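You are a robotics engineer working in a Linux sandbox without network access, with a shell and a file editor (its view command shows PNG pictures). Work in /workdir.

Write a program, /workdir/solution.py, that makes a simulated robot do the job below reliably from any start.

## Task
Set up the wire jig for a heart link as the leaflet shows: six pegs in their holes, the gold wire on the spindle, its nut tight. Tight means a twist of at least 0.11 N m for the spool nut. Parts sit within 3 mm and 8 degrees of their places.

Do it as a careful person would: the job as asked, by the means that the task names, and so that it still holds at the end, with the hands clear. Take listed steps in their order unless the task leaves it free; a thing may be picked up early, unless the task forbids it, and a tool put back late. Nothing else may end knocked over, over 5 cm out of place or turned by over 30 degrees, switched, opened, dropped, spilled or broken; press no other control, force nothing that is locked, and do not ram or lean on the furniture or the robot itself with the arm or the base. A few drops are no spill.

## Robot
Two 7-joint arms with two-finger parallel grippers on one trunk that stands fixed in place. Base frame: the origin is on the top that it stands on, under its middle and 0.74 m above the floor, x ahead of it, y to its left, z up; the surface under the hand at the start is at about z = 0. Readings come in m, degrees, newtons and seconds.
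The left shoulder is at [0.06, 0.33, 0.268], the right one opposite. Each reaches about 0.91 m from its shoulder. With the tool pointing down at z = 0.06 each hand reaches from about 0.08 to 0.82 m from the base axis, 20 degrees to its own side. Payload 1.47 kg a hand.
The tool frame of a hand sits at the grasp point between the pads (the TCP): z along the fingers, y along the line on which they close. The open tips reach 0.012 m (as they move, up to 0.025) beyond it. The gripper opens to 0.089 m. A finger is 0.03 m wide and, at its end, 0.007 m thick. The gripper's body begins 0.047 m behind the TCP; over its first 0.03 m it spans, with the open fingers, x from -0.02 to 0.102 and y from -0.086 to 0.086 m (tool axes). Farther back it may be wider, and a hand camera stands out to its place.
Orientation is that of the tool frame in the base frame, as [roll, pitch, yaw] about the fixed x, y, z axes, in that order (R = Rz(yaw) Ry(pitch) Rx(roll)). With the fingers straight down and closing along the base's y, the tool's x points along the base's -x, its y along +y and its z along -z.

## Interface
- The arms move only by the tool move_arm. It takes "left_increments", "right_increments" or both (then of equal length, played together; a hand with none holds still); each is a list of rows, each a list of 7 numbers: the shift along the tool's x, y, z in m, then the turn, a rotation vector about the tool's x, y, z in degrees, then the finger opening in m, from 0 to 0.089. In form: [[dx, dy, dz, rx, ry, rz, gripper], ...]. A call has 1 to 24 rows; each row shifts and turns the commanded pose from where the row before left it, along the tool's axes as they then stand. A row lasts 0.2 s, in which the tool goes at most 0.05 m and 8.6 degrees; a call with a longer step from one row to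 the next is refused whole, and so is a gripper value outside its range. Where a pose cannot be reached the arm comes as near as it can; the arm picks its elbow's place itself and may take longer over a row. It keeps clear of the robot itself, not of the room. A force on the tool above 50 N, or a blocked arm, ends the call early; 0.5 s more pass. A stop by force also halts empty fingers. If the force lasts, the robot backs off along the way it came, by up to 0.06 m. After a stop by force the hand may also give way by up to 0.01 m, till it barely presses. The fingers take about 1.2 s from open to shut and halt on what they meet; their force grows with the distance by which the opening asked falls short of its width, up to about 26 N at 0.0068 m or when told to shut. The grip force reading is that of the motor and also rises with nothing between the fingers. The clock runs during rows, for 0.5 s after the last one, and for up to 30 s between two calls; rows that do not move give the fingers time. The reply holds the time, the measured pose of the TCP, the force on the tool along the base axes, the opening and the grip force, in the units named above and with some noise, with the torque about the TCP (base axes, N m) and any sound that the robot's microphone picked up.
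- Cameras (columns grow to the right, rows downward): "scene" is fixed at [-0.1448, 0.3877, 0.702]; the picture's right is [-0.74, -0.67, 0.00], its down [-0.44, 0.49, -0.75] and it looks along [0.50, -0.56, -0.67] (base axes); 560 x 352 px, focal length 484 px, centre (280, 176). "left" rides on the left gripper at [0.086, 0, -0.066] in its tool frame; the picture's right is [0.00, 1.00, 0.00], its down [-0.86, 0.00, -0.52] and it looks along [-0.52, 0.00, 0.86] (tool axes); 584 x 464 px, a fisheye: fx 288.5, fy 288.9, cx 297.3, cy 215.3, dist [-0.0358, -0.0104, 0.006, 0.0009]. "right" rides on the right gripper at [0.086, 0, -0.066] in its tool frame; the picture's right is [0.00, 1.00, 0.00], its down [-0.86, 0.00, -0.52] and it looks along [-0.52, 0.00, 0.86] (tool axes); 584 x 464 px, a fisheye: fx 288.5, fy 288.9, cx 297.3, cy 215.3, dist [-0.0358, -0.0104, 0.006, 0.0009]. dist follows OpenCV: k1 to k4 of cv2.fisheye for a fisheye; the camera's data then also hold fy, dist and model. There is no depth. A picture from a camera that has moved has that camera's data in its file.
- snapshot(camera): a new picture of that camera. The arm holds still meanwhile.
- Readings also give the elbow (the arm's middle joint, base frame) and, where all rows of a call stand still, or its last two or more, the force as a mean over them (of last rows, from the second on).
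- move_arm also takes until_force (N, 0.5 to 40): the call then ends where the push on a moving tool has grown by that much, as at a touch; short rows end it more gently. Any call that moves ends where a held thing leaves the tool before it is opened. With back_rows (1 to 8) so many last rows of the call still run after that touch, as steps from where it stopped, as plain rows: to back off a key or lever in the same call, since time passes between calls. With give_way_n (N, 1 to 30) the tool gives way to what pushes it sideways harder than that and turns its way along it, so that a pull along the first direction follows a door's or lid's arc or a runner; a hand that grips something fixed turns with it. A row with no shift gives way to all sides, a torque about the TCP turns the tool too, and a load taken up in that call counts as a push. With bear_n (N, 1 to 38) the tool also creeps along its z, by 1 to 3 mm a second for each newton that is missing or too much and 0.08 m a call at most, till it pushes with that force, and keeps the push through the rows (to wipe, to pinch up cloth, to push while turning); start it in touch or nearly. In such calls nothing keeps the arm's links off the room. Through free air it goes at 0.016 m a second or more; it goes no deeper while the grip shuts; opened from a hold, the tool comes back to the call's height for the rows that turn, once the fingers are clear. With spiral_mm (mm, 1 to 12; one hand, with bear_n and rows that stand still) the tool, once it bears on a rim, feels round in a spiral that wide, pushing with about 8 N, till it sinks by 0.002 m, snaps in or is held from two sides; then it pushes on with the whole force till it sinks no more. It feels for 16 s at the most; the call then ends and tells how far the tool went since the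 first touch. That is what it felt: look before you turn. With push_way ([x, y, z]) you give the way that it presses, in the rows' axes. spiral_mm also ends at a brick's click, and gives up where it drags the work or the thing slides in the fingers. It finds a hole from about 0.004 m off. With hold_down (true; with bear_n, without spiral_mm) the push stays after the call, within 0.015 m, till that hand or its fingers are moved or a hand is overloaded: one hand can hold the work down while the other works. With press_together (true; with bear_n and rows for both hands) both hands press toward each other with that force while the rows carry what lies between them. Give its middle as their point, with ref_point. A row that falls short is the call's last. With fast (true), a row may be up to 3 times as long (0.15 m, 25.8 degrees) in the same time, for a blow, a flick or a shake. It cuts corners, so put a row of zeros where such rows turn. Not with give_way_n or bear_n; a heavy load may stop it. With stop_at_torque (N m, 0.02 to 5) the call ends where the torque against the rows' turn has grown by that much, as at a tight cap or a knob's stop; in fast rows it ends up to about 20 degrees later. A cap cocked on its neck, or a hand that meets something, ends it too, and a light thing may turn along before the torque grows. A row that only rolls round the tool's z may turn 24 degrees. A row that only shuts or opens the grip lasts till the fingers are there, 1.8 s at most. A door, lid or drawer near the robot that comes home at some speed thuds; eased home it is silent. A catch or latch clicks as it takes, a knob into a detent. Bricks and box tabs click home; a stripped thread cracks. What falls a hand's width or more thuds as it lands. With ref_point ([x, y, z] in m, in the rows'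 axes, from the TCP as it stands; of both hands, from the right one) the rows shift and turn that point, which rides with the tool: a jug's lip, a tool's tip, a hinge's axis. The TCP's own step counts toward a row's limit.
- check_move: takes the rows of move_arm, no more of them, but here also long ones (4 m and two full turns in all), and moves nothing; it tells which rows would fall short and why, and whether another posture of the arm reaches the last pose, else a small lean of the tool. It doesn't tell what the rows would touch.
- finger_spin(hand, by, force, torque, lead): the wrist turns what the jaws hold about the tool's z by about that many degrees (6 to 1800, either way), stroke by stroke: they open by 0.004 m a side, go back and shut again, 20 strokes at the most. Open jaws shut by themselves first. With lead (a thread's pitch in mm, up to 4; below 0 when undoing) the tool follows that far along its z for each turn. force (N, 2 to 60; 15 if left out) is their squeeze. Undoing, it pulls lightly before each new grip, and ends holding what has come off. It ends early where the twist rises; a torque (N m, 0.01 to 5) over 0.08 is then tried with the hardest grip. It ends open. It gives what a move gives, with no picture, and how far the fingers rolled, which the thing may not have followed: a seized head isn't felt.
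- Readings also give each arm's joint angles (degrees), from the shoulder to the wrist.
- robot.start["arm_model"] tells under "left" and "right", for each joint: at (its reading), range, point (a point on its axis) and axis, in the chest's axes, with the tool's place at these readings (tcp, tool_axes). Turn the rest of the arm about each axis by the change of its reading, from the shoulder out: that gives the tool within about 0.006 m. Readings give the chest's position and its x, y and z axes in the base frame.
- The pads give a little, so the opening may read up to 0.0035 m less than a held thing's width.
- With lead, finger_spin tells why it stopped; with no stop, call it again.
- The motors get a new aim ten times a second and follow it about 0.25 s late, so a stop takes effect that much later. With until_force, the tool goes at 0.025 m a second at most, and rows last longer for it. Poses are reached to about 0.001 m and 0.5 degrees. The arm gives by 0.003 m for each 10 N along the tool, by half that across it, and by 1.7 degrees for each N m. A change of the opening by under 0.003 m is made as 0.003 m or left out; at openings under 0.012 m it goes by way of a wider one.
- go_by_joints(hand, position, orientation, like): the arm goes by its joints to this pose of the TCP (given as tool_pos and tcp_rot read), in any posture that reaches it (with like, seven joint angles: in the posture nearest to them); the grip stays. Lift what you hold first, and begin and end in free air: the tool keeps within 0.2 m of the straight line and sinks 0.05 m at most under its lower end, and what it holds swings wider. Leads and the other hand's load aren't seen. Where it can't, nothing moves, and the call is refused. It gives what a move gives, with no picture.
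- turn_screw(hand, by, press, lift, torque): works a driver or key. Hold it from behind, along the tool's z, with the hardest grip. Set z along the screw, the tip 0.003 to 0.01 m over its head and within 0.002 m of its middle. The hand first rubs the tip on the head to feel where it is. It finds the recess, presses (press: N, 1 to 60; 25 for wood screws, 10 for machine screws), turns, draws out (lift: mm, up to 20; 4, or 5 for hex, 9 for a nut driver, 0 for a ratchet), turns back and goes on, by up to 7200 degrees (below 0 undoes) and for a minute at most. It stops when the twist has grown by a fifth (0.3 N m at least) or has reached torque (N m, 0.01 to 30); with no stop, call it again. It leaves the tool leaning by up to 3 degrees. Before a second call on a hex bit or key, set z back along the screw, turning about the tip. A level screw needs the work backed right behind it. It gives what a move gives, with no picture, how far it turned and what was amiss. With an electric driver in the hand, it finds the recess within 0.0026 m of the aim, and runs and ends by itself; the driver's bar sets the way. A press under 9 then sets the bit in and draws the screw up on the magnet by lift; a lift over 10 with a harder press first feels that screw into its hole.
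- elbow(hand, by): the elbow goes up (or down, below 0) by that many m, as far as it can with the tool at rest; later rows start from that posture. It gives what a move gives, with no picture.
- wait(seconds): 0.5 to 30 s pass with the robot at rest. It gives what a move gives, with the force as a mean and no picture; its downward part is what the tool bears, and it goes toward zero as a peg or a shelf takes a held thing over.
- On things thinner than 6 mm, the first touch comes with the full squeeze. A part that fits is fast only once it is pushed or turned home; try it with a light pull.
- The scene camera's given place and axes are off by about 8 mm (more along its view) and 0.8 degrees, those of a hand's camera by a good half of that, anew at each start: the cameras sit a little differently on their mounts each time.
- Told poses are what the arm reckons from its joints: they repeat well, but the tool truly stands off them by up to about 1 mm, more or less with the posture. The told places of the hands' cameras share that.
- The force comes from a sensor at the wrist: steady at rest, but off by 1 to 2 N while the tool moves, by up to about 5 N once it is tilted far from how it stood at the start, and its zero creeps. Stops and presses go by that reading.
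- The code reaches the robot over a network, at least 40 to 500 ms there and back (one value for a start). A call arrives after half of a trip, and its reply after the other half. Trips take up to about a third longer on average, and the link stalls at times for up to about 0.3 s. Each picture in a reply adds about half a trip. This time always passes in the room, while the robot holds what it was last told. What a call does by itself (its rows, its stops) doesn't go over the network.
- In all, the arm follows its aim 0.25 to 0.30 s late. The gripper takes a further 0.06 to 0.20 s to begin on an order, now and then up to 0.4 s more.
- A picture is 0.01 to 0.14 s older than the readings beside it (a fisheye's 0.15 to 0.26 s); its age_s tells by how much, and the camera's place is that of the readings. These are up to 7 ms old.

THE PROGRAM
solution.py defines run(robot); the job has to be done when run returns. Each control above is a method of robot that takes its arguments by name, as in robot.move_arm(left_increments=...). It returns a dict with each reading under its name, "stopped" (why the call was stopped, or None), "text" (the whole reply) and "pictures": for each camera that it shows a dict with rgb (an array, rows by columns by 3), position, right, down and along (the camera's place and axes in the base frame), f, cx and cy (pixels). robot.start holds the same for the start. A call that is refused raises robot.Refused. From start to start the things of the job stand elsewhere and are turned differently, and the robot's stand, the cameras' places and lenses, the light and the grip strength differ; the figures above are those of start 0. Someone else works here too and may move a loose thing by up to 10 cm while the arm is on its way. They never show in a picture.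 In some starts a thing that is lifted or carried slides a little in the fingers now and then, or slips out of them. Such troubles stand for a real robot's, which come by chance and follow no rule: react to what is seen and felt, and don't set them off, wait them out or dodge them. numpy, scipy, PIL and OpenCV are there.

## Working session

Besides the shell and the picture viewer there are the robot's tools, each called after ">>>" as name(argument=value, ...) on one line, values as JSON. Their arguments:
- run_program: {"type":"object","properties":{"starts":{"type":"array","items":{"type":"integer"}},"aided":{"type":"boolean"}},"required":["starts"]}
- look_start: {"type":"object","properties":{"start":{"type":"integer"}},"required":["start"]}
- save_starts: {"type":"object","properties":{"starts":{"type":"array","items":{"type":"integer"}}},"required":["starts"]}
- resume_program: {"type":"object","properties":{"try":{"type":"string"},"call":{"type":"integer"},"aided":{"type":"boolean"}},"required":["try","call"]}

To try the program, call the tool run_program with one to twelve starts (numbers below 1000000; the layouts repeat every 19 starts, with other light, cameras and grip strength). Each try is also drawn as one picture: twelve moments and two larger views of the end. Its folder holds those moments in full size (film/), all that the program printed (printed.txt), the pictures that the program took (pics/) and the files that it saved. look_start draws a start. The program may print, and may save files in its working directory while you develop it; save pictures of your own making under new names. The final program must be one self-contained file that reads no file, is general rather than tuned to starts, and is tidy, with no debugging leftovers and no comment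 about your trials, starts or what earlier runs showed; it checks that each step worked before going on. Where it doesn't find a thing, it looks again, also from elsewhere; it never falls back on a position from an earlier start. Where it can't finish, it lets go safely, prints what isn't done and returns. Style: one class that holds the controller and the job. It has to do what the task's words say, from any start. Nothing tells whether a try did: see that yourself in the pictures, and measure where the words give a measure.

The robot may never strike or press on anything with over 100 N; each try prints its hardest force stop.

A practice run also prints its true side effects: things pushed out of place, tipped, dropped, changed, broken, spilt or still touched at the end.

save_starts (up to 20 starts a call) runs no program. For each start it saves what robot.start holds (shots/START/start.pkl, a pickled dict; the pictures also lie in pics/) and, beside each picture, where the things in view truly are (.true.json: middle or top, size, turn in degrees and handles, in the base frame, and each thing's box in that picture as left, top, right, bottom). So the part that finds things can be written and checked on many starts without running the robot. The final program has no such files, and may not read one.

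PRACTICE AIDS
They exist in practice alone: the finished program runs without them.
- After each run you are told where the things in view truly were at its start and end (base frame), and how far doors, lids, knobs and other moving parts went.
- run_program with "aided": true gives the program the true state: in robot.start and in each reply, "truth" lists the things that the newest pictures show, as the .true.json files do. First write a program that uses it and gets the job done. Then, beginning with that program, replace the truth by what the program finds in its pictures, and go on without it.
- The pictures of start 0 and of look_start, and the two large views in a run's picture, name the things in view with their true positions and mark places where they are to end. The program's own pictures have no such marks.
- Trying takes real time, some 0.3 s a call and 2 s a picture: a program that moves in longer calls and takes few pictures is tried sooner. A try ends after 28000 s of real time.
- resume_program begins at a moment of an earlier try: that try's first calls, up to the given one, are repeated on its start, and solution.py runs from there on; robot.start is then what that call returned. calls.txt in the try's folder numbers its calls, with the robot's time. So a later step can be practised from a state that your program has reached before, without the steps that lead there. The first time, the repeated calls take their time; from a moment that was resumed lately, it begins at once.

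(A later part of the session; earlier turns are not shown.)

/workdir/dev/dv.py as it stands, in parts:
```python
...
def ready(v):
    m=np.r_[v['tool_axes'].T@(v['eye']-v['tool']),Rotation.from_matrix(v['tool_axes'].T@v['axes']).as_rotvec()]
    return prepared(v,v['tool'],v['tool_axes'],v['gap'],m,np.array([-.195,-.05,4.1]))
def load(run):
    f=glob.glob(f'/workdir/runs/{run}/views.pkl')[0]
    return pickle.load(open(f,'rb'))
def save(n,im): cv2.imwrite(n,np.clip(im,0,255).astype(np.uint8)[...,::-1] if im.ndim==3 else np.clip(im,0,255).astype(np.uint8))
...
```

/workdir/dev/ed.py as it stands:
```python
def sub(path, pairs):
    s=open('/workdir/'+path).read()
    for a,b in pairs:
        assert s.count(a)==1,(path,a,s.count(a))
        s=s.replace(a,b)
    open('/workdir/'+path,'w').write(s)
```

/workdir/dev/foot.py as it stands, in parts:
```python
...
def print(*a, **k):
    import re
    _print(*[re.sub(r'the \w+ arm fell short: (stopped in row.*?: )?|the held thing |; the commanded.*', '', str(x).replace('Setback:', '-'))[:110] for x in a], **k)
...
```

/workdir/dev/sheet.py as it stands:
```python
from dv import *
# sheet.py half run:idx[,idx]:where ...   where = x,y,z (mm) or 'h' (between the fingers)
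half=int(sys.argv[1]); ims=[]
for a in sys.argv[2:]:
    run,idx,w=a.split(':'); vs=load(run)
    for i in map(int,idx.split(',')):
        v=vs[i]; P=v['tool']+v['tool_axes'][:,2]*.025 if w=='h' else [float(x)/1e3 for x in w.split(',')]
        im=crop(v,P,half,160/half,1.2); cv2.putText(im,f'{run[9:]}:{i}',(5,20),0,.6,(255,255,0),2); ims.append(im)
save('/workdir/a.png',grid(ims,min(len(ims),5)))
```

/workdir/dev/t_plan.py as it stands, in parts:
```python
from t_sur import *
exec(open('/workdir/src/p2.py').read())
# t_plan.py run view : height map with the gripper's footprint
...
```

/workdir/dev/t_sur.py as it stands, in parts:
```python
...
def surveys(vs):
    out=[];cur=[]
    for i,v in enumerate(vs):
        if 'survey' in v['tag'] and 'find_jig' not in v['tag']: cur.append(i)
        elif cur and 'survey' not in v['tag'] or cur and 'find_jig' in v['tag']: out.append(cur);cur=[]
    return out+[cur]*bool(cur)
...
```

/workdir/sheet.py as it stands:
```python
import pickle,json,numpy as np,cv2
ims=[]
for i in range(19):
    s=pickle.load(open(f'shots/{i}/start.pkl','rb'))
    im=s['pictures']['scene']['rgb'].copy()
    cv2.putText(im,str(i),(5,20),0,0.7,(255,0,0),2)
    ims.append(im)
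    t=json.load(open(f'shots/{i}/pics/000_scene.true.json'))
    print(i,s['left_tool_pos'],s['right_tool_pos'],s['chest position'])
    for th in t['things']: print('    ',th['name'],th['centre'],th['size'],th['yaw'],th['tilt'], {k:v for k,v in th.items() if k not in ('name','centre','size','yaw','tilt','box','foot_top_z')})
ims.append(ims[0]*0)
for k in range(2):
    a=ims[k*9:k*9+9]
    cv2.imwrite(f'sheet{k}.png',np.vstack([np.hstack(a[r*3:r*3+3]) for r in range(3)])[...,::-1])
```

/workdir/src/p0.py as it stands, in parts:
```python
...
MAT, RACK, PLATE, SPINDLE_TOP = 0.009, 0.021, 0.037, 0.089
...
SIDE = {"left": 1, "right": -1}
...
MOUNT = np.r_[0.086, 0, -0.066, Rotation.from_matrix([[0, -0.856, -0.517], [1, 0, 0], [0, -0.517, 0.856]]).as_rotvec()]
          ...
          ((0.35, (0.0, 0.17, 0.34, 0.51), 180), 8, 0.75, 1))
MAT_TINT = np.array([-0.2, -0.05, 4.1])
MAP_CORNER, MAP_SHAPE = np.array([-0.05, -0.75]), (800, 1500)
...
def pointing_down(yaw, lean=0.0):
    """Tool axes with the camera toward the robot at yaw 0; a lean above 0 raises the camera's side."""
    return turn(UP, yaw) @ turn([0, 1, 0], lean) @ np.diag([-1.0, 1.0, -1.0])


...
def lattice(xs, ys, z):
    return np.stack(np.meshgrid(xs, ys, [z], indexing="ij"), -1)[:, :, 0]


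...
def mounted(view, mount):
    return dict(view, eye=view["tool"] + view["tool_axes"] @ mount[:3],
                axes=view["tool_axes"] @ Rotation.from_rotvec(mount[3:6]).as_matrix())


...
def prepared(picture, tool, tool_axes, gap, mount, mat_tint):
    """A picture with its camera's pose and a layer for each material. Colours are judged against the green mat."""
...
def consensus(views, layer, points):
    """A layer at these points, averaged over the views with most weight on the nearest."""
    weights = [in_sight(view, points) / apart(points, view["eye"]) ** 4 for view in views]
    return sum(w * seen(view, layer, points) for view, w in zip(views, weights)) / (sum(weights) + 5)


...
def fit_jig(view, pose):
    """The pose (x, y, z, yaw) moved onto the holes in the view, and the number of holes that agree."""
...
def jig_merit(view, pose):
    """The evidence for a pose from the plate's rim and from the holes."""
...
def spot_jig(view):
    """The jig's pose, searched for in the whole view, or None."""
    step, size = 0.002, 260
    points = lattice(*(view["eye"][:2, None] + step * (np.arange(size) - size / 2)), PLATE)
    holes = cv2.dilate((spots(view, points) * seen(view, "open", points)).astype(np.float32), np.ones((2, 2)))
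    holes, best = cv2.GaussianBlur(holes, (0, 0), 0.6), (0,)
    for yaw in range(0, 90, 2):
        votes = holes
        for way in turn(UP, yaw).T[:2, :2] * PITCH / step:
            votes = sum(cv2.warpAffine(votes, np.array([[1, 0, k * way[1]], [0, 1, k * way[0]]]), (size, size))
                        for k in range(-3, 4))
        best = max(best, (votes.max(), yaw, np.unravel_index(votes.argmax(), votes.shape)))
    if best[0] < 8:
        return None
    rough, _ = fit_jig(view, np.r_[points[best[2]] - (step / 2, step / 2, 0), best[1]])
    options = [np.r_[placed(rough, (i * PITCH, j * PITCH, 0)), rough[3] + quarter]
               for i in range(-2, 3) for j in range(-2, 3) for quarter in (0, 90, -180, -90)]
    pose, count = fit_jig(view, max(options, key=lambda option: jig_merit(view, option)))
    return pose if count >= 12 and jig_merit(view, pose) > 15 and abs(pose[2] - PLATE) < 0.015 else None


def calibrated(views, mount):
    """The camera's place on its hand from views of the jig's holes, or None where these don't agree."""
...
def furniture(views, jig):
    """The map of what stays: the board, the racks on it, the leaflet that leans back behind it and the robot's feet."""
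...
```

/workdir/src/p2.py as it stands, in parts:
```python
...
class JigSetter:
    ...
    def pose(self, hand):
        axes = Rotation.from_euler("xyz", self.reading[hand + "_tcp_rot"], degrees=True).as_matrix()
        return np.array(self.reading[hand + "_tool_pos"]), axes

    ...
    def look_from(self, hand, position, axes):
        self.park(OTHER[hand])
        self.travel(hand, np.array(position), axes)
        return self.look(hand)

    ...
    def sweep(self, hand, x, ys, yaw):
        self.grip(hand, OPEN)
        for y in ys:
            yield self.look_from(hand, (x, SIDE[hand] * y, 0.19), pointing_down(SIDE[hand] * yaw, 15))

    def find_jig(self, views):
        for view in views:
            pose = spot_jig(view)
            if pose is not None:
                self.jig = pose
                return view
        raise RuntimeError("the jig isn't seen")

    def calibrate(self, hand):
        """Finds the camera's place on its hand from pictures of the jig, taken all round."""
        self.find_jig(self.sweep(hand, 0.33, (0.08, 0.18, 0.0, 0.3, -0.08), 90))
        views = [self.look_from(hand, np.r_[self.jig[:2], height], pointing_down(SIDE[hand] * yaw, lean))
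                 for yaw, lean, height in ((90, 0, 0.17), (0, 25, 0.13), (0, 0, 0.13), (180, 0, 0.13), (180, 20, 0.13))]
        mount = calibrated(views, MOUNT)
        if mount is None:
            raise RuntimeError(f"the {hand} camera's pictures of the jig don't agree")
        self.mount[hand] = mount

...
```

```bash
cd /workdir/dev; python3 sheet.py 80 025_start76:70,71,96,97:463,-87,12 025_start87:44,61:512,-63,11 025_start84:76,101:365,-225,20; cat dv.py; cat t_sur.py; ls ../runs/025_start76 ../runs/025_start76/film
```

```text
import pickle,glob,sys,numpy as np,cv2,time
np.set_printoptions(precision=4,suppress=True,linewidth=200)
exec(open('/workdir/src/p0.py').read()+open('/workdir/src/p1.py').read())
def ready(v):
    m=np.r_[v['tool_axes'].T@(v['eye']-v['tool']),Rotation.from_matrix(v['tool_axes'].T@v['axes']).as_rotvec()]
    return prepared(v,v['tool'],v['tool_axes'],v['gap'],m,np.array([-.195,-.05,4.1]))
def load(run):
    f=glob.glob(f'/workdir/runs/{run}/views.pkl')[0]
    return pickle.load(open(f,'rb'))
def save(n,im): cv2.imwrite(n,np.clip(im,0,255).astype(np.uint8)[...,::-1] if im.ndim==3 else np.clip(im,0,255).astype(np.uint8))
def grid(ims,n):
    ims=list(ims)
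    while len(ims)%n: ims.append(ims[0]*0)
    return np.vstack([np.hstack(ims[i:i+n]) for i in range(0,len(ims),n)])
def crop(v,P,half=40,z=3,gain=1.0,pts=None,im=None):
    u,w=project(v,np.array(P))
    M=np.array([[1/z,0,u-half],[0,1/z,w-half]])
    im=cv2.warpAffine(v['rgb'] if im is None else im,M,(round(2*half*z),round(2*half*z)),flags=cv2.INTER_CUBIC|cv2.WARP_INVERSE_MAP)
    im=cv2.convertScaleAbs(im,alpha=gain)
    if pts is not None:
        for q in project(v,pts): cv2.circle(im,(int(round((q[0]-u+half)*z)),int(round((q[1]-w+half)*z))),1,(255,0,0),-1)
    return im
KN={'large peg':LARGE,'slim peg':SLIM,'medium peg':MEDIUM,'jig spool':SPOOL,'spool nut':NUT}
def truths(vs):
    T={}
    for v in vs:
        for t in v['truth'] or []:
            if t['name'] in KN: T[(t['name'],tuple(t['centre']))]=t
    return list(T.values())
def mid(p): return p.centre-p.axis*p.kind.pin/2
def tilt(p): return np.degrees(np.arccos(np.clip(p.axis[2],-1,1)))
RUNS=[r.split('/')[-1] for r in sorted(glob.glob('/workdir/runs/009*'))]+['008_start5']
NK={k.name:k for k in KN.values()}
def des(q): return Part(NK[q[0]],q[1],q[2])
def overlay(v,p,others,half=45,size=320):
    return crop(v,p.centre,half,size/2/half,1.25,outline(v,p,others)[0])
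from dv import *
# t_sur.py run[:k] ...  replays each survey (or the k-th) of a run
def surveys(vs):
    out=[];cur=[]
    for i,v in enumerate(vs):
        if 'survey' in v['tag'] and 'find_jig' not in v['tag']: cur.append(i)
        elif cur and 'survey' not in v['tag'] or cur and 'find_jig' in v['tag']: out.append(cur);cur=[]
    return out+[cur]*bool(cur)
if __name__=='__main__':
  ims=[]
  for a in sys.argv[1:]:
    r=a.split(':')[0]; vs=load(r)
    for n,idx in enumerate(surveys(vs)):
        if ':' in a and str(n) not in a.split(':')[1].split(','): continue
        t0=time.time(); V=[ready(vs[i]) for i in idx]; T=truths([vs[i] for i in idx]); last=vs[idx[-1]]; jig=last['jig']
        fl,foot=furniture(V,jig); build_up(fl,placed(jig,PLATE_CORNERS),PLATE); V=[dict(v,floor=fl) for v in V]
        others=[Part(ROD,placed(jig,(0,SPINDLE,ROD.half)),UP)]+[Part(STEPS[s].kind,placed(jig,STEPS[s].place),UP) for s in last['done']]
        g=fl.copy()
        for p in others[1:]:
            for rim in rims(p): build_up(g,rim,rim[:,2].max())
        pts=lattice(np.arange(.06,foot+.05,.003),np.arange(-.6,.6,.003),0.)
        print(r,n,idx[0],len(V),end=' ')
        for name,k in (('jig spool',SPOOL),('spool nut',NUT),('large peg',LARGE),('medium peg',MEDIUM),('slim peg',SLIM)):
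            cnt=sum(s.kind is k and i not in last['done'] for i,s in enumerate(STEPS))
            if not cnt: continue
            P=search(V,k,g,pts,others,cnt+(2 if len(V)<10 else 5)); out=[]
            for j,(cr,p) in enumerate(P[:cnt+1]):
                t=min([t for t in T if t['name']==name] or [dict(centre=[9,9,9])],key=lambda t:np.linalg.norm(t['centre']-mid(p))); e=np.linalg.norm(t['centre']-mid(p))*1e3
                good=e<3.5 and abs(tilt(p)-t['tilt'])<9
                out.append('%.2f'%cr if good else '(e%.0f t%d/%d %.2f)'%(e,round(tilt(p)),t['tilt'],cr) if e<14 else ('X' if j<cnt else 'x')+'%.2f'%cr+(str((p.centre*1e3).round().astype(int).tolist()) if j<cnt or cr>1.0 else ''))
            others+=[p for cr,p in P[:cnt] if cr>1.1]
            print('|',k.name[:2]+k.name[-1],' '.join(out),end=' ')
        print('%.0fs'%(time.time()-t0),flush=True)
../runs/025_start76:
calls.txt
film
film.png
log.txt
pics
printed.txt
solution.py
views.pkl

../runs/025_start76/film:
00_0s.png
01_29s.png
02_67s.png
03_91s.png
04_153s.png
05_190s.png
06_266s.png
07_357s.png
08_516s.png
09_651s.png
10_854s.png
11_916s.pngTraceback (most recent call last):
  File "/workdir/dev/sheet.py", line 5, in <module>
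    run,idx,w=a.split(':'); vs=load(run)
                               ~~~~^^^^^
  File "/workdir/dev/dv.py", line 8, in load
    f=glob.glob(f'/workdir/runs/{run}/views.pkl')[0]
      ~~~~~~~~~~~~~~~~~~~~~~~~~~~~~~~~~~~~~~~~~~~^^^
IndexError: list index out of range
```

View /workdir/a.png

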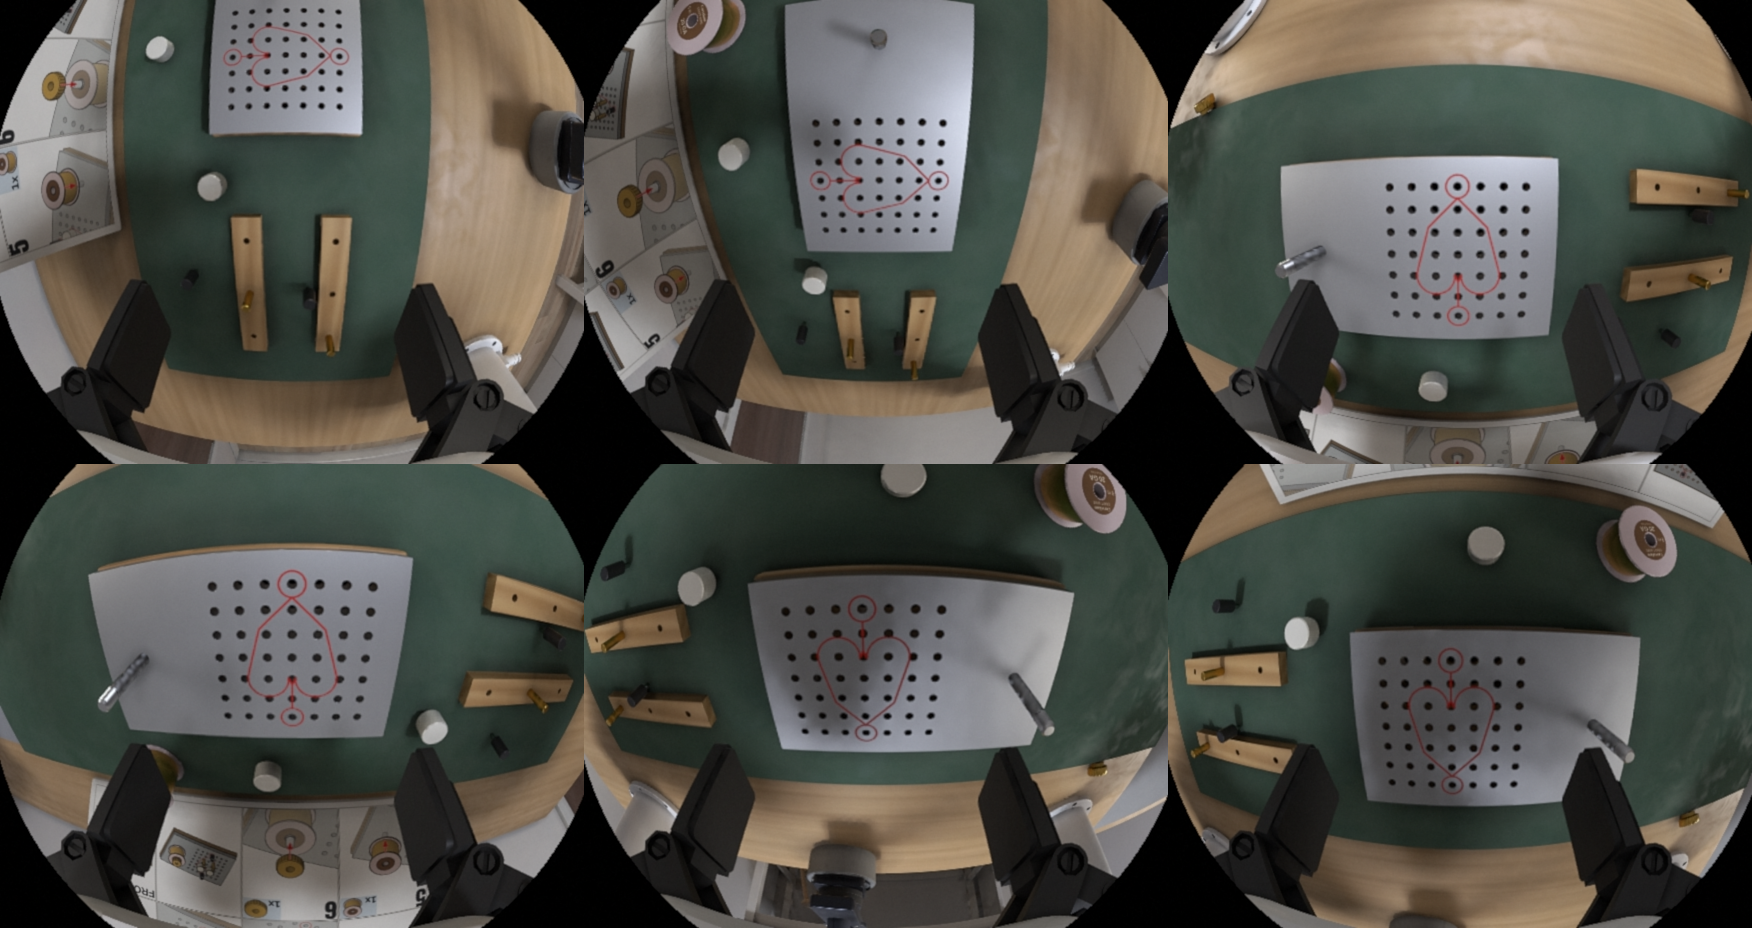

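```bash
cd /workdir/dev; python3 sheet.py 80 025_start76:70,71,96,97:463,-87,12 025_start84:76,101:365,-225,20; ls ../runs/025_start87/pics | tail -5; cat ../runs/025_start87/printed.txt | tail; tail -3 ../runs/025_start87/calls.txt | cut -c1-200
```

```text
411_right.png
416_right.json
416_right.png
421_right.json
421_right.png
- FORCED: left the tool.
- the large peg can't be reached.
- the large peg can't be reached.
377 689.0 s move_arm
378 690.1 s wait
379 690.2 s snapshot
```

View /workdir/a.png

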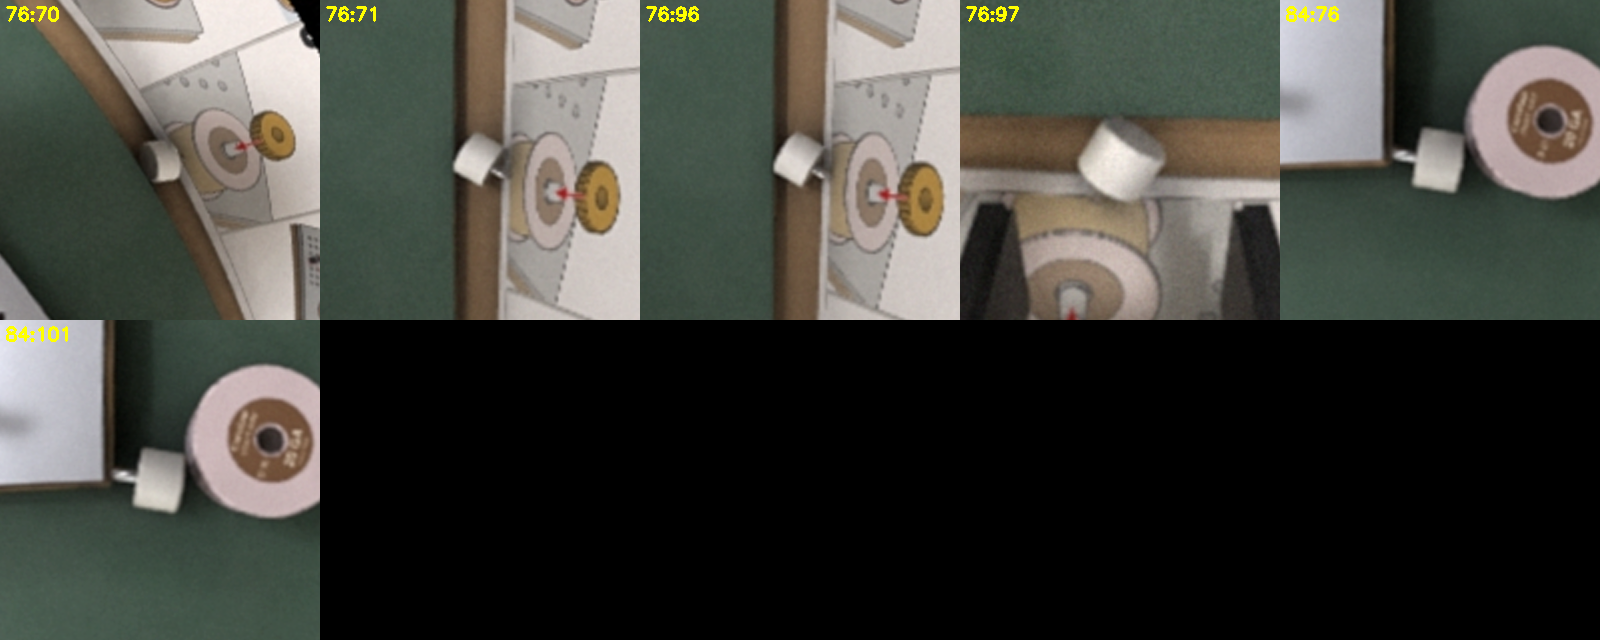

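```bash
cd /workdir; for r in runs/025*; do echo $r $(tail -1 $r/printed.txt) "| survey cpu:" $(grep -o 'survey [0-9]* views cpu [0-9]*' $r/log.txt | awk '{printf "%s/%s ",$2,$5}'); done; ls shots | head -30 | tr '\n' ' '; python3 - <<'E'
import json,glob
for f in sorted(glob.glob('/workdir/shots/*/pics/*scene.true.json'))[:1]:
    T=json.load(open(f)); T=T if isinstance(T,list) else T.get('things',T)
    for t in T: print(t)
E
ls -la runs/025_start87 runs/025_start87/film; cat dev/t_leaf.py
```

```text
runs/025_start76 time 915.2 views 98 cpu 513 | survey cpu: 10/33 10/49 10/40 16/109 24/213
runs/025_start80 time 977.5 views 102 cpu 130 | survey cpu: 10/32 10/16 10/11
runs/025_start81 time 101.2 views 18 cpu 11 | survey cpu:
runs/025_start83 time 1570.8 views 143 cpu 291 | survey cpu: 10/32 10/45 10/48 10/43 10/28
runs/025_start84 time 1049.1 views 102 cpu 416 | survey cpu: 10/27 10/37 10/40 10/40 24/198
runs/025_start87 - the large peg can't be reached. | survey cpu: 10/34 10/45 16/105
runs/025_start89 time 1149.2 views 105 cpu 151 | survey cpu: 10/28 10/29 10/19
runs/025_start90 time 844.8 views 90 cpu 110 | survey cpu: 10/27 10/11
runs/025_start91 time 1258.1 views 123 cpu 187 | survey cpu: 10/24 10/40 10/30 10/12
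runs/025_start92 time 1467.7 views 127 cpu 210 | survey cpu: 10/24 16/77 10/25 10/11
runs/025_start93 time 1477.0 views 134 cpu 235 | survey cpu: 10/33 10/47 10/29 10/29 10/21
runs/025_start94 time 907.5 views 74 cpu 93 | survey cpu: 10/27
0 1 10 11 12 13 14 15 16 17 18 2 3 4 5 6 7 8 9 {'name': 'large peg', 'centre': [0.235, 0.001, 0.022], 'size': [0.022, 0.022, 0.026], 'yaw': -156.0, 'tilt': 0, 'foot_top_z': [0.009, 0.035], 'box': [259, 249, 271, 264]}
{'name': 'large peg', 'centre': [0.417, -0.067, 0.022], 'size': [0.022, 0.022, 0.026], 'yaw': -140.0, 'tilt': 0, 'foot_top_z': [0.009, 0.035], 'box': [218, 181, 229, 195]}
{'name': 'slim peg', 'centre': [0.32, 0.115, 0.03], 'size': [0.008, 0.008, 0.038], 'yaw': -90.0, 'tilt': 0, 'foot_top_z': [0.011, 0.049], 'box': [179, 258, 185, 272]}
{'name': 'slim peg', 'centre': [0.24, 0.17, 0.03], 'size': [0.008, 0.008, 0.038], 'yaw': -90.0, 'tilt': 0, 'foot_top_z': [0.011, 0.049], 'box': [183, 307, 190, 321]}
{'name': 'medium peg', 'centre': [0.364, 0.159, 0.025], 'size': [0.012, 0.012, 0.032], 'yaw': 45.0, 'tilt': 0, 'foot_top_z': [0.009, 0.041], 'box': [141, 261, 150, 276]}
{'name': 'medium peg', 'centre': [0.357, 0.104, 0.025], 'size': [0.012, 0.012, 0.032], 'yaw': -18.0, 'tilt': 0, 'foot_top_z': [0.009, 0.041], 'box': [170, 245, 178, 260]}
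{'name': 'jig spool', 'centre': [0.331, -0.279, 0.029], 'size': [0.052, 0.052, 0.039], 'yaw': -52.0, 'tilt': 0, 'foot_top_z': [0.009, 0.048], 'box': [310, 143, 336, 172]}
{'name': 'spool nut', 'centre': [0.152, -0.336, 0.017], 'size': [0.028, 0.028, 0.015], 'yaw': 31.0, 'tilt': 0, 'foot_top_z': [0.009, 0.024], 'box': [401, 180, 415, 193]}
{'name': 'wire jig', 'centre': [0.285, -0.13, 0.049], 'size': [0.194, 0.124, 0.08], 'yaw': -90.0, 'tilt': 0, 'foot_top_z': [0.009, 0.089], 'box': [235, 163, 348, 254]}
{'name': 'leaflet', 'centre': [0.569, -0.152, 0.133], 'size': [0.42, 0.193, 0.265], 'yaw': -91.0, 'tilt': 0, 'foot_top_z': [0.0, 0.265], 'box': [102, 5, 299, 215]}
{'name': 'work board', 'centre': [0.3, -0.13, 0.011], 'size': [0.78, 0.3, 0.021], 'yaw': -90.0, 'tilt': 0, 'foot_top_z': [0.0, 0.021], 'box': [68, 100, 440, 352]}
runs/025_start87:
total 1568
drwxr-xr-x  4 agent agent    4096 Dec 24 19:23 .
drwxr-xr-x 63 agent agent    4096 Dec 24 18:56 ..
-rw-r--r--  1 agent agent    7532 Jan  1  1970 calls.txt
drwxr-xr-x  2 agent agent    4096 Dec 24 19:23 film
-rw-r--r--  1 agent agent 1489670 Jan  1  1970 film.png
-rw-r--r--  1 agent agent    3971 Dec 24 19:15 log.txt
drwxr-xr-x  2 agent agent    4096 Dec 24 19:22 pics
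-rw-r--r--  1 agent agent      93 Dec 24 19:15 printed.txt
-rw-r--r--  1 agent agent   78600 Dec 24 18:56 solution.py

runs/025_start87/film:
total 2712
drwxr-xr-x 2 agent agent   4096 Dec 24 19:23 .
drwxr-xr-x 4 agent agent   4096 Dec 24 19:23 ..
-rw-r--r-- 1 agent agent 272770 Jan  1  1970 00_0s.png
-rw-r--r-- 1 agent agent 237934 Jan  1  1970 01_29s.png
-rw-r--r-- 1 agent agent 215936 Jan  1  1970 02_62s.png
-rw-r--r-- 1 agent agent 218007 Jan  1  1970 03_84s.png
-rw-r--r-- 1 agent agent 217428 Jan  1  1970 04_109s.png
-rw-r--r-- 1 agent agent 213471 Jan  1  1970 05_170s.png
-rw-r--r-- 1 agent agent 218034 Jan  1  1970 06_202s.png
-rw-r--r-- 1 agent agent 230566 Jan  1  1970 07_256s.png
-rw-r--r-- 1 agent agent 217294 Jan  1  1970 08_322s.png
-rw-r--r-- 1 agent agent 208962 Jan  1  1970 09_429s.png
-rw-r--r-- 1 agent agent 217158 Jan  1  1970 10_575s.png
-rw-r--r-- 1 agent agent 263498 Jan  1  1970 11_690s.png
from dv import *
for r in RUNS[:5]:
    vs=load(r); V=[ready(v) for v in vs if v['tag'] in('survey','cal')]
    b=[t for v in vs for t in v['truth'] if t['name']=='work board'][0]['centre']; L=[t for v in vs for t in v['truth'] if t['name']=='leaflet'][0]['centre']
    best=[]
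    for foot in np.arange(.16,.19,.002):
        for lean in np.arange(10,40,1.):
            P=lattice(np.arange(.02,.15,.002),L[1]+np.arange(-.15,.15,.002),0); h=P[...,0].copy(); P[...,0]=b[0]+foot+h*np.sin(np.radians(lean)); P[...,2]=h*np.cos(np.radians(lean))
            I=[];W=[]
            for v in (V[2],V[3],V[5],V[10]):
                px=project(v,P); g=sample(v['colour'][...,1].copy(),px); I.append(g-cv2.GaussianBlur(g,(0,0),4)); W.append(sample(v['open'],px))
            best.append((sum((I[i]*I[j]*W[i]*W[j]).sum() for i in range(4) for j in range(i)),foot,lean))
    print(r,np.array(max(best)),L[0]-b[0])
```

```bash
cd /workdir; grep -h ' mount ' runs/0*/log.txt | sed 's/.*mount//; s/jig.*//' | sort -u | tr -d '[]' | awk '{print $2,$3,$4,$5,$6,$7}' | python3 -c "
import sys,numpy as np
a=np.array([[float(x) for x in l.split()] for l in sys.stdin if len(l.split())==6]); np.set_printoptions(precision=1,suppress=True); print(len(a),a.mean(0),a.std(0),a.min(0),a.max(0))"
cat > dev/t_cal3.py <<'E'
from dv import *
vs=load('025_start81')
V=[prepared(v,v['tool'],v['tool_axes'],v['gap'],MOUNT,MAT_TINT) for v in vs[:6]]
for v in V:
    t=time.time(); p=spot_jig(v); print(p, None if p is None else (fit_jig(v,p)[1], jig_merit(v,p)), time.time()-t)
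m=calibrated(V[1:],MOUNT); print(None if m is None else (m-MOUNT)*1e3)
E
sed -i 's/abs(pose\[2\] - PLATE) < 0.015/abs(pose[2] - PLATE) < 0.03/' src/p0.py; cd dev; python3 t_cal3.py
```

```text
74 [-0.3  0.3 -0.6 -3.1  1.8 -1.3] [3.8 3.  4.4 6.3 6.  5.8] [ -8.   -7.  -11.  -17.2 -12.7 -12.4] [11.9  7.6 11.  14.1 16.8 15.6]
[ 0.3421 -0.0505  0.0517 -0.1273] (48, np.float32(47.70822)) 0.7350361347198486
[ 0.3421 -0.0542  0.0512 -0.1738] (48, np.float32(51.615894)) 0.69685959815979
[ 0.3351 -0.0547  0.0526 -0.1675] (46, np.float32(50.369892)) 0.7351927757263184
[ 0.3285 -0.0544  0.0513 -0.2103] (46, np.float32(55.930477)) 0.7981114387512207
[ 0.342  -0.0408  0.0511 -0.1602] (46, np.float32(55.499886)) 0.7846963405609131
[ 0.3365 -0.0411  0.0532 -0.2032] (45, np.float32(46.515785)) 0.5057191848754883
[-7.515   6.1274 13.7618  1.1984  7.2073  0.2338]
```

```bash
cd /workdir/dev; cat > t_cal3.py <<'E'
from dv import *
rng=np.random.default_rng(0)
for run in ('025_start81','025_start94','025_start90'):
    vs=load(run); idx=[i for i,v in enumerate(vs) if 'calibrate' in v['tag']][:6]
    V=[prepared(vs[i],vs[i]['tool'],vs[i]['tool_axes'],vs[i]['gap'],MOUNT,MAT_TINT) for i in idx]
    m=calibrated(V[1:],MOUNT); along=Rotation.from_rotvec(m[3:]).as_matrix()[:,2]
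    for d in (-.025,-.018,.018,.025):
        w=m+np.r_[along*d+rng.normal(0,.005,3),rng.normal(0,.012,3)]
        W=[mounted(v,w) for v in V]; P=[spot_jig(v) for v in W]; c=calibrated(W[1:],w)
        print(run,d,[None if p is None else int(p[2]*1e3) for p in P],None if c is None else ((c-m)*1e3).round(1),flush=True)
E
python3 t_cal3.py
```

```text
025_start81 -0.025 [57, 55, 59, 55, 55, 59] [ 0.  0.  0.  0. -0.  0.]
025_start81 -0.018 [58, 57, 61, 57, 57, None] [ 0.3  0.1  0.  -0.1 -2.4 -6. ]
025_start81 0.018 [21, 28, 20, 28, 28, 22] [ 0. -0.  0. -0.  0. -0.]
025_start81 0.025 [14, 15, None, None, None, 13] None
025_start94 -0.025 [63, 63, None, None, None, None] None
025_start94 -0.018 [53, 52, 53, 52, 52, 53] [-0.  0. -0.  0. -0.  0.]
025_start94 0.018 [14, 17, 13, 17, 17, 14] [-0.  0. -0.  0.  0. -0.]
025_start94 0.025 [13, 12, 13, None, None, None] None
025_start90 -0.025 [61, 58, 64, 57, 57, 64] None
025_start90 -0.018 [50, 51, 50, 51, 50, 51] [-0.  0. -0.  0.  0.  0.]
025_start90 0.018 [10, 13, None, None, None, None] None
025_start90 0.025 [10, 14, None, None, None, None] None
```

```bash
cd /workdir/dev; python3 - <<'E'
from ed import sub
sub('src/p2.py',[('''        self.find_jig(self.sweep(hand, 0.33, (0.08, 0.18, 0.0, 0.3, -0.08), 90))
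        views = [self.look_from(hand, np.r_[self.jig[:2], height], pointing_down(SIDE[hand] * yaw, lean))
                 for yaw, lean, height in ((90, 0, 0.17), (0, 25, 0.13), (0, 0, 0.13), (180, 0, 0.13), (180, 20, 0.13))]
        mount = calibrated(views, MOUNT)
''','''        upward = self.find_jig(self.sweep(hand, *JIG_STATIONS))["tool_axes"][2]
        rough = MOUNT + np.r_[(PLATE - self.jig[2]) * upward, 0, 0, 0]
        views = [self.look_from(hand, np.r_[self.jig[:2], height], pointing_down(SIDE[hand] * yaw, lean))
                 for yaw, lean, height in ((90, 0, 0.17), (0, 25, 0.13), (0, 0, 0.13), (180, 0, 0.13), (180, 20, 0.13))]
        mount = calibrated([mounted(view, rough) for view in views], rough)
'''),('''        self.find_jig(self.sweep(hand, 0.33, (0.08, 0.18, 0.0, 0.3, -0.08), 90))
        views = [self.look_from(hand, placed''','''        self.find_jig(self.sweep(hand, *JIG_STATIONS))
        views = [self.look_from(hand, placed''')])
sub('src/p0.py',[('''MAT_TINT = np''','''JIG_STATIONS = 0.33, (0.08, 0.18, 0.0, 0.3, -0.08), 90
MAT_TINT = np'''),('abs(pose[2] - PLATE) < 0.03','abs(pose[2] - PLATE) < 0.035')])
E
cat > t_cal3.py <<'E'
from dv import *
rng=np.random.default_rng(0)
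for run in ('025_start81','025_start94','025_start90'):
    vs=load(run); idx=[i for i,v in enumerate(vs) if 'calibrate' in v['tag']][:6]
    V=[prepared(vs[i],vs[i]['tool'],vs[i]['tool_axes'],vs[i]['gap'],MOUNT,MAT_TINT) for i in idx]
    m=calibrated(V[1:],MOUNT); along=Rotation.from_rotvec(m[3:]).as_matrix()[:,2]
    for d in (-.025,-.018,.018,.025):
        w=m+np.r_[along*d+rng.normal(0,.005,3),rng.normal(0,.012,3)]
        p=spot_jig(mounted(V[0],w)); w=w+np.r_[(PLATE-p[2])*V[0]['tool_axes'][2],0,0,0]
        W=[mounted(v,w) for v in V]; P=[spot_jig(v) for v in W]; c=calibrated(W[1:],w)
        print(run,d,[None if p is None else int(p[2]*1e3) for p in P],None if c is None else ((c-m)*1e3).round(1),flush=True)
E
python3 t_cal3.py; python3 - <<'E'
import json,glob,numpy as np
for s in range(19):
    f=sorted(glob.glob(f'/workdir/shots/{s}/pics/*scene.true.json'))[0]
    T=json.load(open(f)); T=T if isinstance(T,list) else T.get('things',T)
    b=[t for t in T if t['name']=='work board'][0]; L=[t for t in T if t['name']=='leaflet'][0]
    print(s,b['centre'],b['yaw'],L['centre'],L['yaw'],L['size'],'front-edge %.3f'%(L['centre'][0]-L['size'][1]/2-b['centre'][0]-.15))
E
```

```text
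025_start81 -0.025 [37, 35, 38, 35, 35, 38] [ 0.  0. -0.  0. -0.  0.]
025_start81 -0.018 [37, 37, 40, 37, 36, 40] [ 0. -0.  0. -0.  0. -0.]
025_start81 0.018 [36, 43, 35, 43, 43, 37] [ 0. -0.  0. -0.  0. -0.]
025_start81 0.025 [37, 36, 34, 37, 36, 35] [-0.  0.  0.  0. -0. -0.]
025_start94 -0.025 [36, 37, 41, 37, 37, 40] [ 0.  0. -0.  0.  0. -0.]
025_start94 -0.018 [37, 36, 36, 36, 36, 36] [-0.  0. -0.  0. -0.  0.]
025_start94 0.018 [36, 38, 35, 38, 38, 36] [-0.  0. -0.  0.  0. -0.]
025_start94 0.025 [37, 35, 36, 35, 35, 35] [-0. -0. -0.  0.  0. -0.]
025_start90 -0.025 [36, 34, 41, 34, 34, 39] [ 0. -0.  0. -0. -0. -0.]
025_start90 -0.018 [37, 38, 37, 37, 37, 37] [-0.  0. -0.  0.  0.  0.]
025_start90 0.018 [36, 38, 36, 38, 38, 36] [ 0.  0. -0. -0. -0.  0.]
025_start90 0.025 [36, 40, 39, 39, 39, 39] [ 0. -0. -0. -0.  0. -0.]
0 [0.3, -0.13, 0.011] -90.0 [0.569, -0.152, 0.133] -91.0 [0.42, 0.193, 0.265] front-edge 0.022
1 [0.35, -0.08, 0.011] -90.0 [0.614, -0.067, 0.133] -90.0 [0.42, 0.193, 0.265] front-edge 0.017
2 [0.35, -0.13, 0.011] -90.0 [0.613, -0.134, 0.133] -90.0 [0.42, 0.193, 0.265] front-edge 0.016
3 [0.3, -0.03, 0.011] -90.0 [0.569, -0.044, 0.133] -90.0 [0.42, 0.193, 0.265] front-edge 0.022
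4 [0.3, 0.07, 0.011] -90.0 [0.566, -0.014, 0.133] -90.0 [0.42, 0.193, 0.265] front-edge 0.019
5 [0.35, -0.08, 0.011] -90.0 [0.615, -0.101, 0.133] -90.0 [0.42, 0.193, 0.265] front-edge 0.018
6 [0.35, 0.02, 0.011] -90.0 [0.615, 0.013, 0.133] -89.0 [0.42, 0.193, 0.265] front-edge 0.018
7 [0.3, 0.02, 0.011] -90.0 [0.57, 0.02, 0.133] -90.0 [0.42, 0.193, 0.265] front-edge 0.023
8 [0.3, -0.13, 0.011] -90.0 [0.565, -0.163, 0.133] -90.0 [0.42, 0.193, 0.265] front-edge 0.018
9 [0.35, 0.07, 0.011] -90.0 [0.62, 0.07, 0.133] -90.0 [0.42, 0.193, 0.265] front-edge 0.023
10 [0.3, 0.07, 0.011] -90.0 [0.57, 0.07, 0.133] -90.0 [0.42, 0.193, 0.265] front-edge 0.023
11 [0.35, -0.08, 0.011] -90.0 [0.62, -0.08, 0.133] -90.0 [0.42, 0.193, 0.265] front-edge 0.023
12 [0.3, -0.08, 0.011] -90.0 [0.57, -0.08, 0.133] -90.0 [0.42, 0.193, 0.265] front-edge 0.023
13 [0.3, -0.03, 0.011] -90.0 [0.57, -0.03, 0.133] -90.0 [0.42, 0.193, 0.265] front-edge 0.023
14 [0.35, -0.08, 0.011] -90.0 [0.62, -0.08, 0.133] -90.0 [0.42, 0.193, 0.265] front-edge 0.023
15 [0.3, -0.08, 0.011] -90.0 [0.57, -0.08, 0.133] -90.0 [0.42, 0.193, 0.265] front-edge 0.023
16 [0.3, -0.03, 0.011] -90.0 [0.566, -0.03, 0.133] -91.0 [0.42, 0.193, 0.265] front-edge 0.019
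17 [0.35, -0.08, 0.011] -90.0 [0.62, -0.08, 0.133] -90.0 [0.42, 0.193, 0.265] front-edge 0.023
18 [0.35, -0.13, 0.011] -90.0 [0.619, -0.135, 0.133] -89.0 [0.42, 0.193, 0.265] front-edge 0.022
```

```bash
cd /workdir/dev; cat > t_foot.py <<'E'
from t_sur import *
ims=[]
for r in sys.argv[1:]:
    vs=load(r); idx=surveys(vs)[0]; V=[dict(ready(vs[i]),floor=None) for i in idx]; jig=vs[idx[-1]]['jig']
    T=[t for i in idx for t in vs[i]['truth']]; b=[t for t in T if t['name']=='work board'][0]; L=[t for t in T if t['name']=='leaflet'][0]
    g,foot=furniture(V,jig); edge=foot-.012
    ys=MAP_CORNER[1]+np.arange(1500)/1000
    P=lattice(edge+np.arange(0.0,.05,.001),ys,0.); w=consensus(V,'wood',P)
    ims.append(np.vstack([w[:,300:1200]*255,np.full((2,900),128)]))
    cov=w[45]<.5; cov&=abs(ys-L['centre'][1])<.2
    last=np.array([np.flatnonzero(np.r_[1,c[:35]]>.5)[-1] for c in w.T])[cov]
    print(r,'edge err %.1f'%((edge-b['centre'][0]-.15)*1e3),'true %.1f'%((L['centre'][0]-.0965-edge)*1e3),L['yaw'],np.percentile(last,[5,20,50,80,95]))
save('/workdir/a.png',cv2.resize(np.vstack(ims),None,fx=1.5,fy=1.5))
E
python3 t_foot.py 025_start76 025_start80 025_start83 025_start84 025_start89 025_start90 025_start91 025_start92 025_start93 025_start94 024_start58 024_start59 024_start63
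```

```text
025_start76 edge err -2.0 true 24.5 -91.0 [23. 25. 28. 30. 31.]
025_start80 edge err -4.0 true 23.5 -90.0 [25. 25. 26. 28. 28.]
025_start83 edge err -2.0 true 25.5 -90.0 [28. 28. 29. 29. 30.]
025_start84 edge err -2.0 true 20.5 -90.0 [22. 23. 24. 25. 27.]
025_start89 edge err -2.0 true 25.5 -90.0 [28. 28. 29. 29. 30.]
025_start90 edge err -4.0 true 27.5 -90.0 [30. 30. 30. 31. 31.]
025_start91 edge err -2.0 true 25.5 -90.0 [28. 29. 29. 29. 35.]
025_start92 edge err -2.0 true 21.5 -91.0 [21. 22. 24. 27. 27.]
025_start93 edge err -4.0 true 27.5 -90.0 [30. 30. 31. 31. 31.]
025_start94 edge err -1.1 true 23.6 -89.0 [22. 24. 29. 31. 32.]
024_start58 edge err -2.0 true 19.5 -90.0 [21. 23. 24. 24. 24.]
024_start59 edge err -0.8 true 17.3 -90.0 [19.75 20.   21.   21.   21.  ]
024_start63 edge err -0.9 true 19.4 -89.0 [21.  22.  23.  24.  24.9]
```

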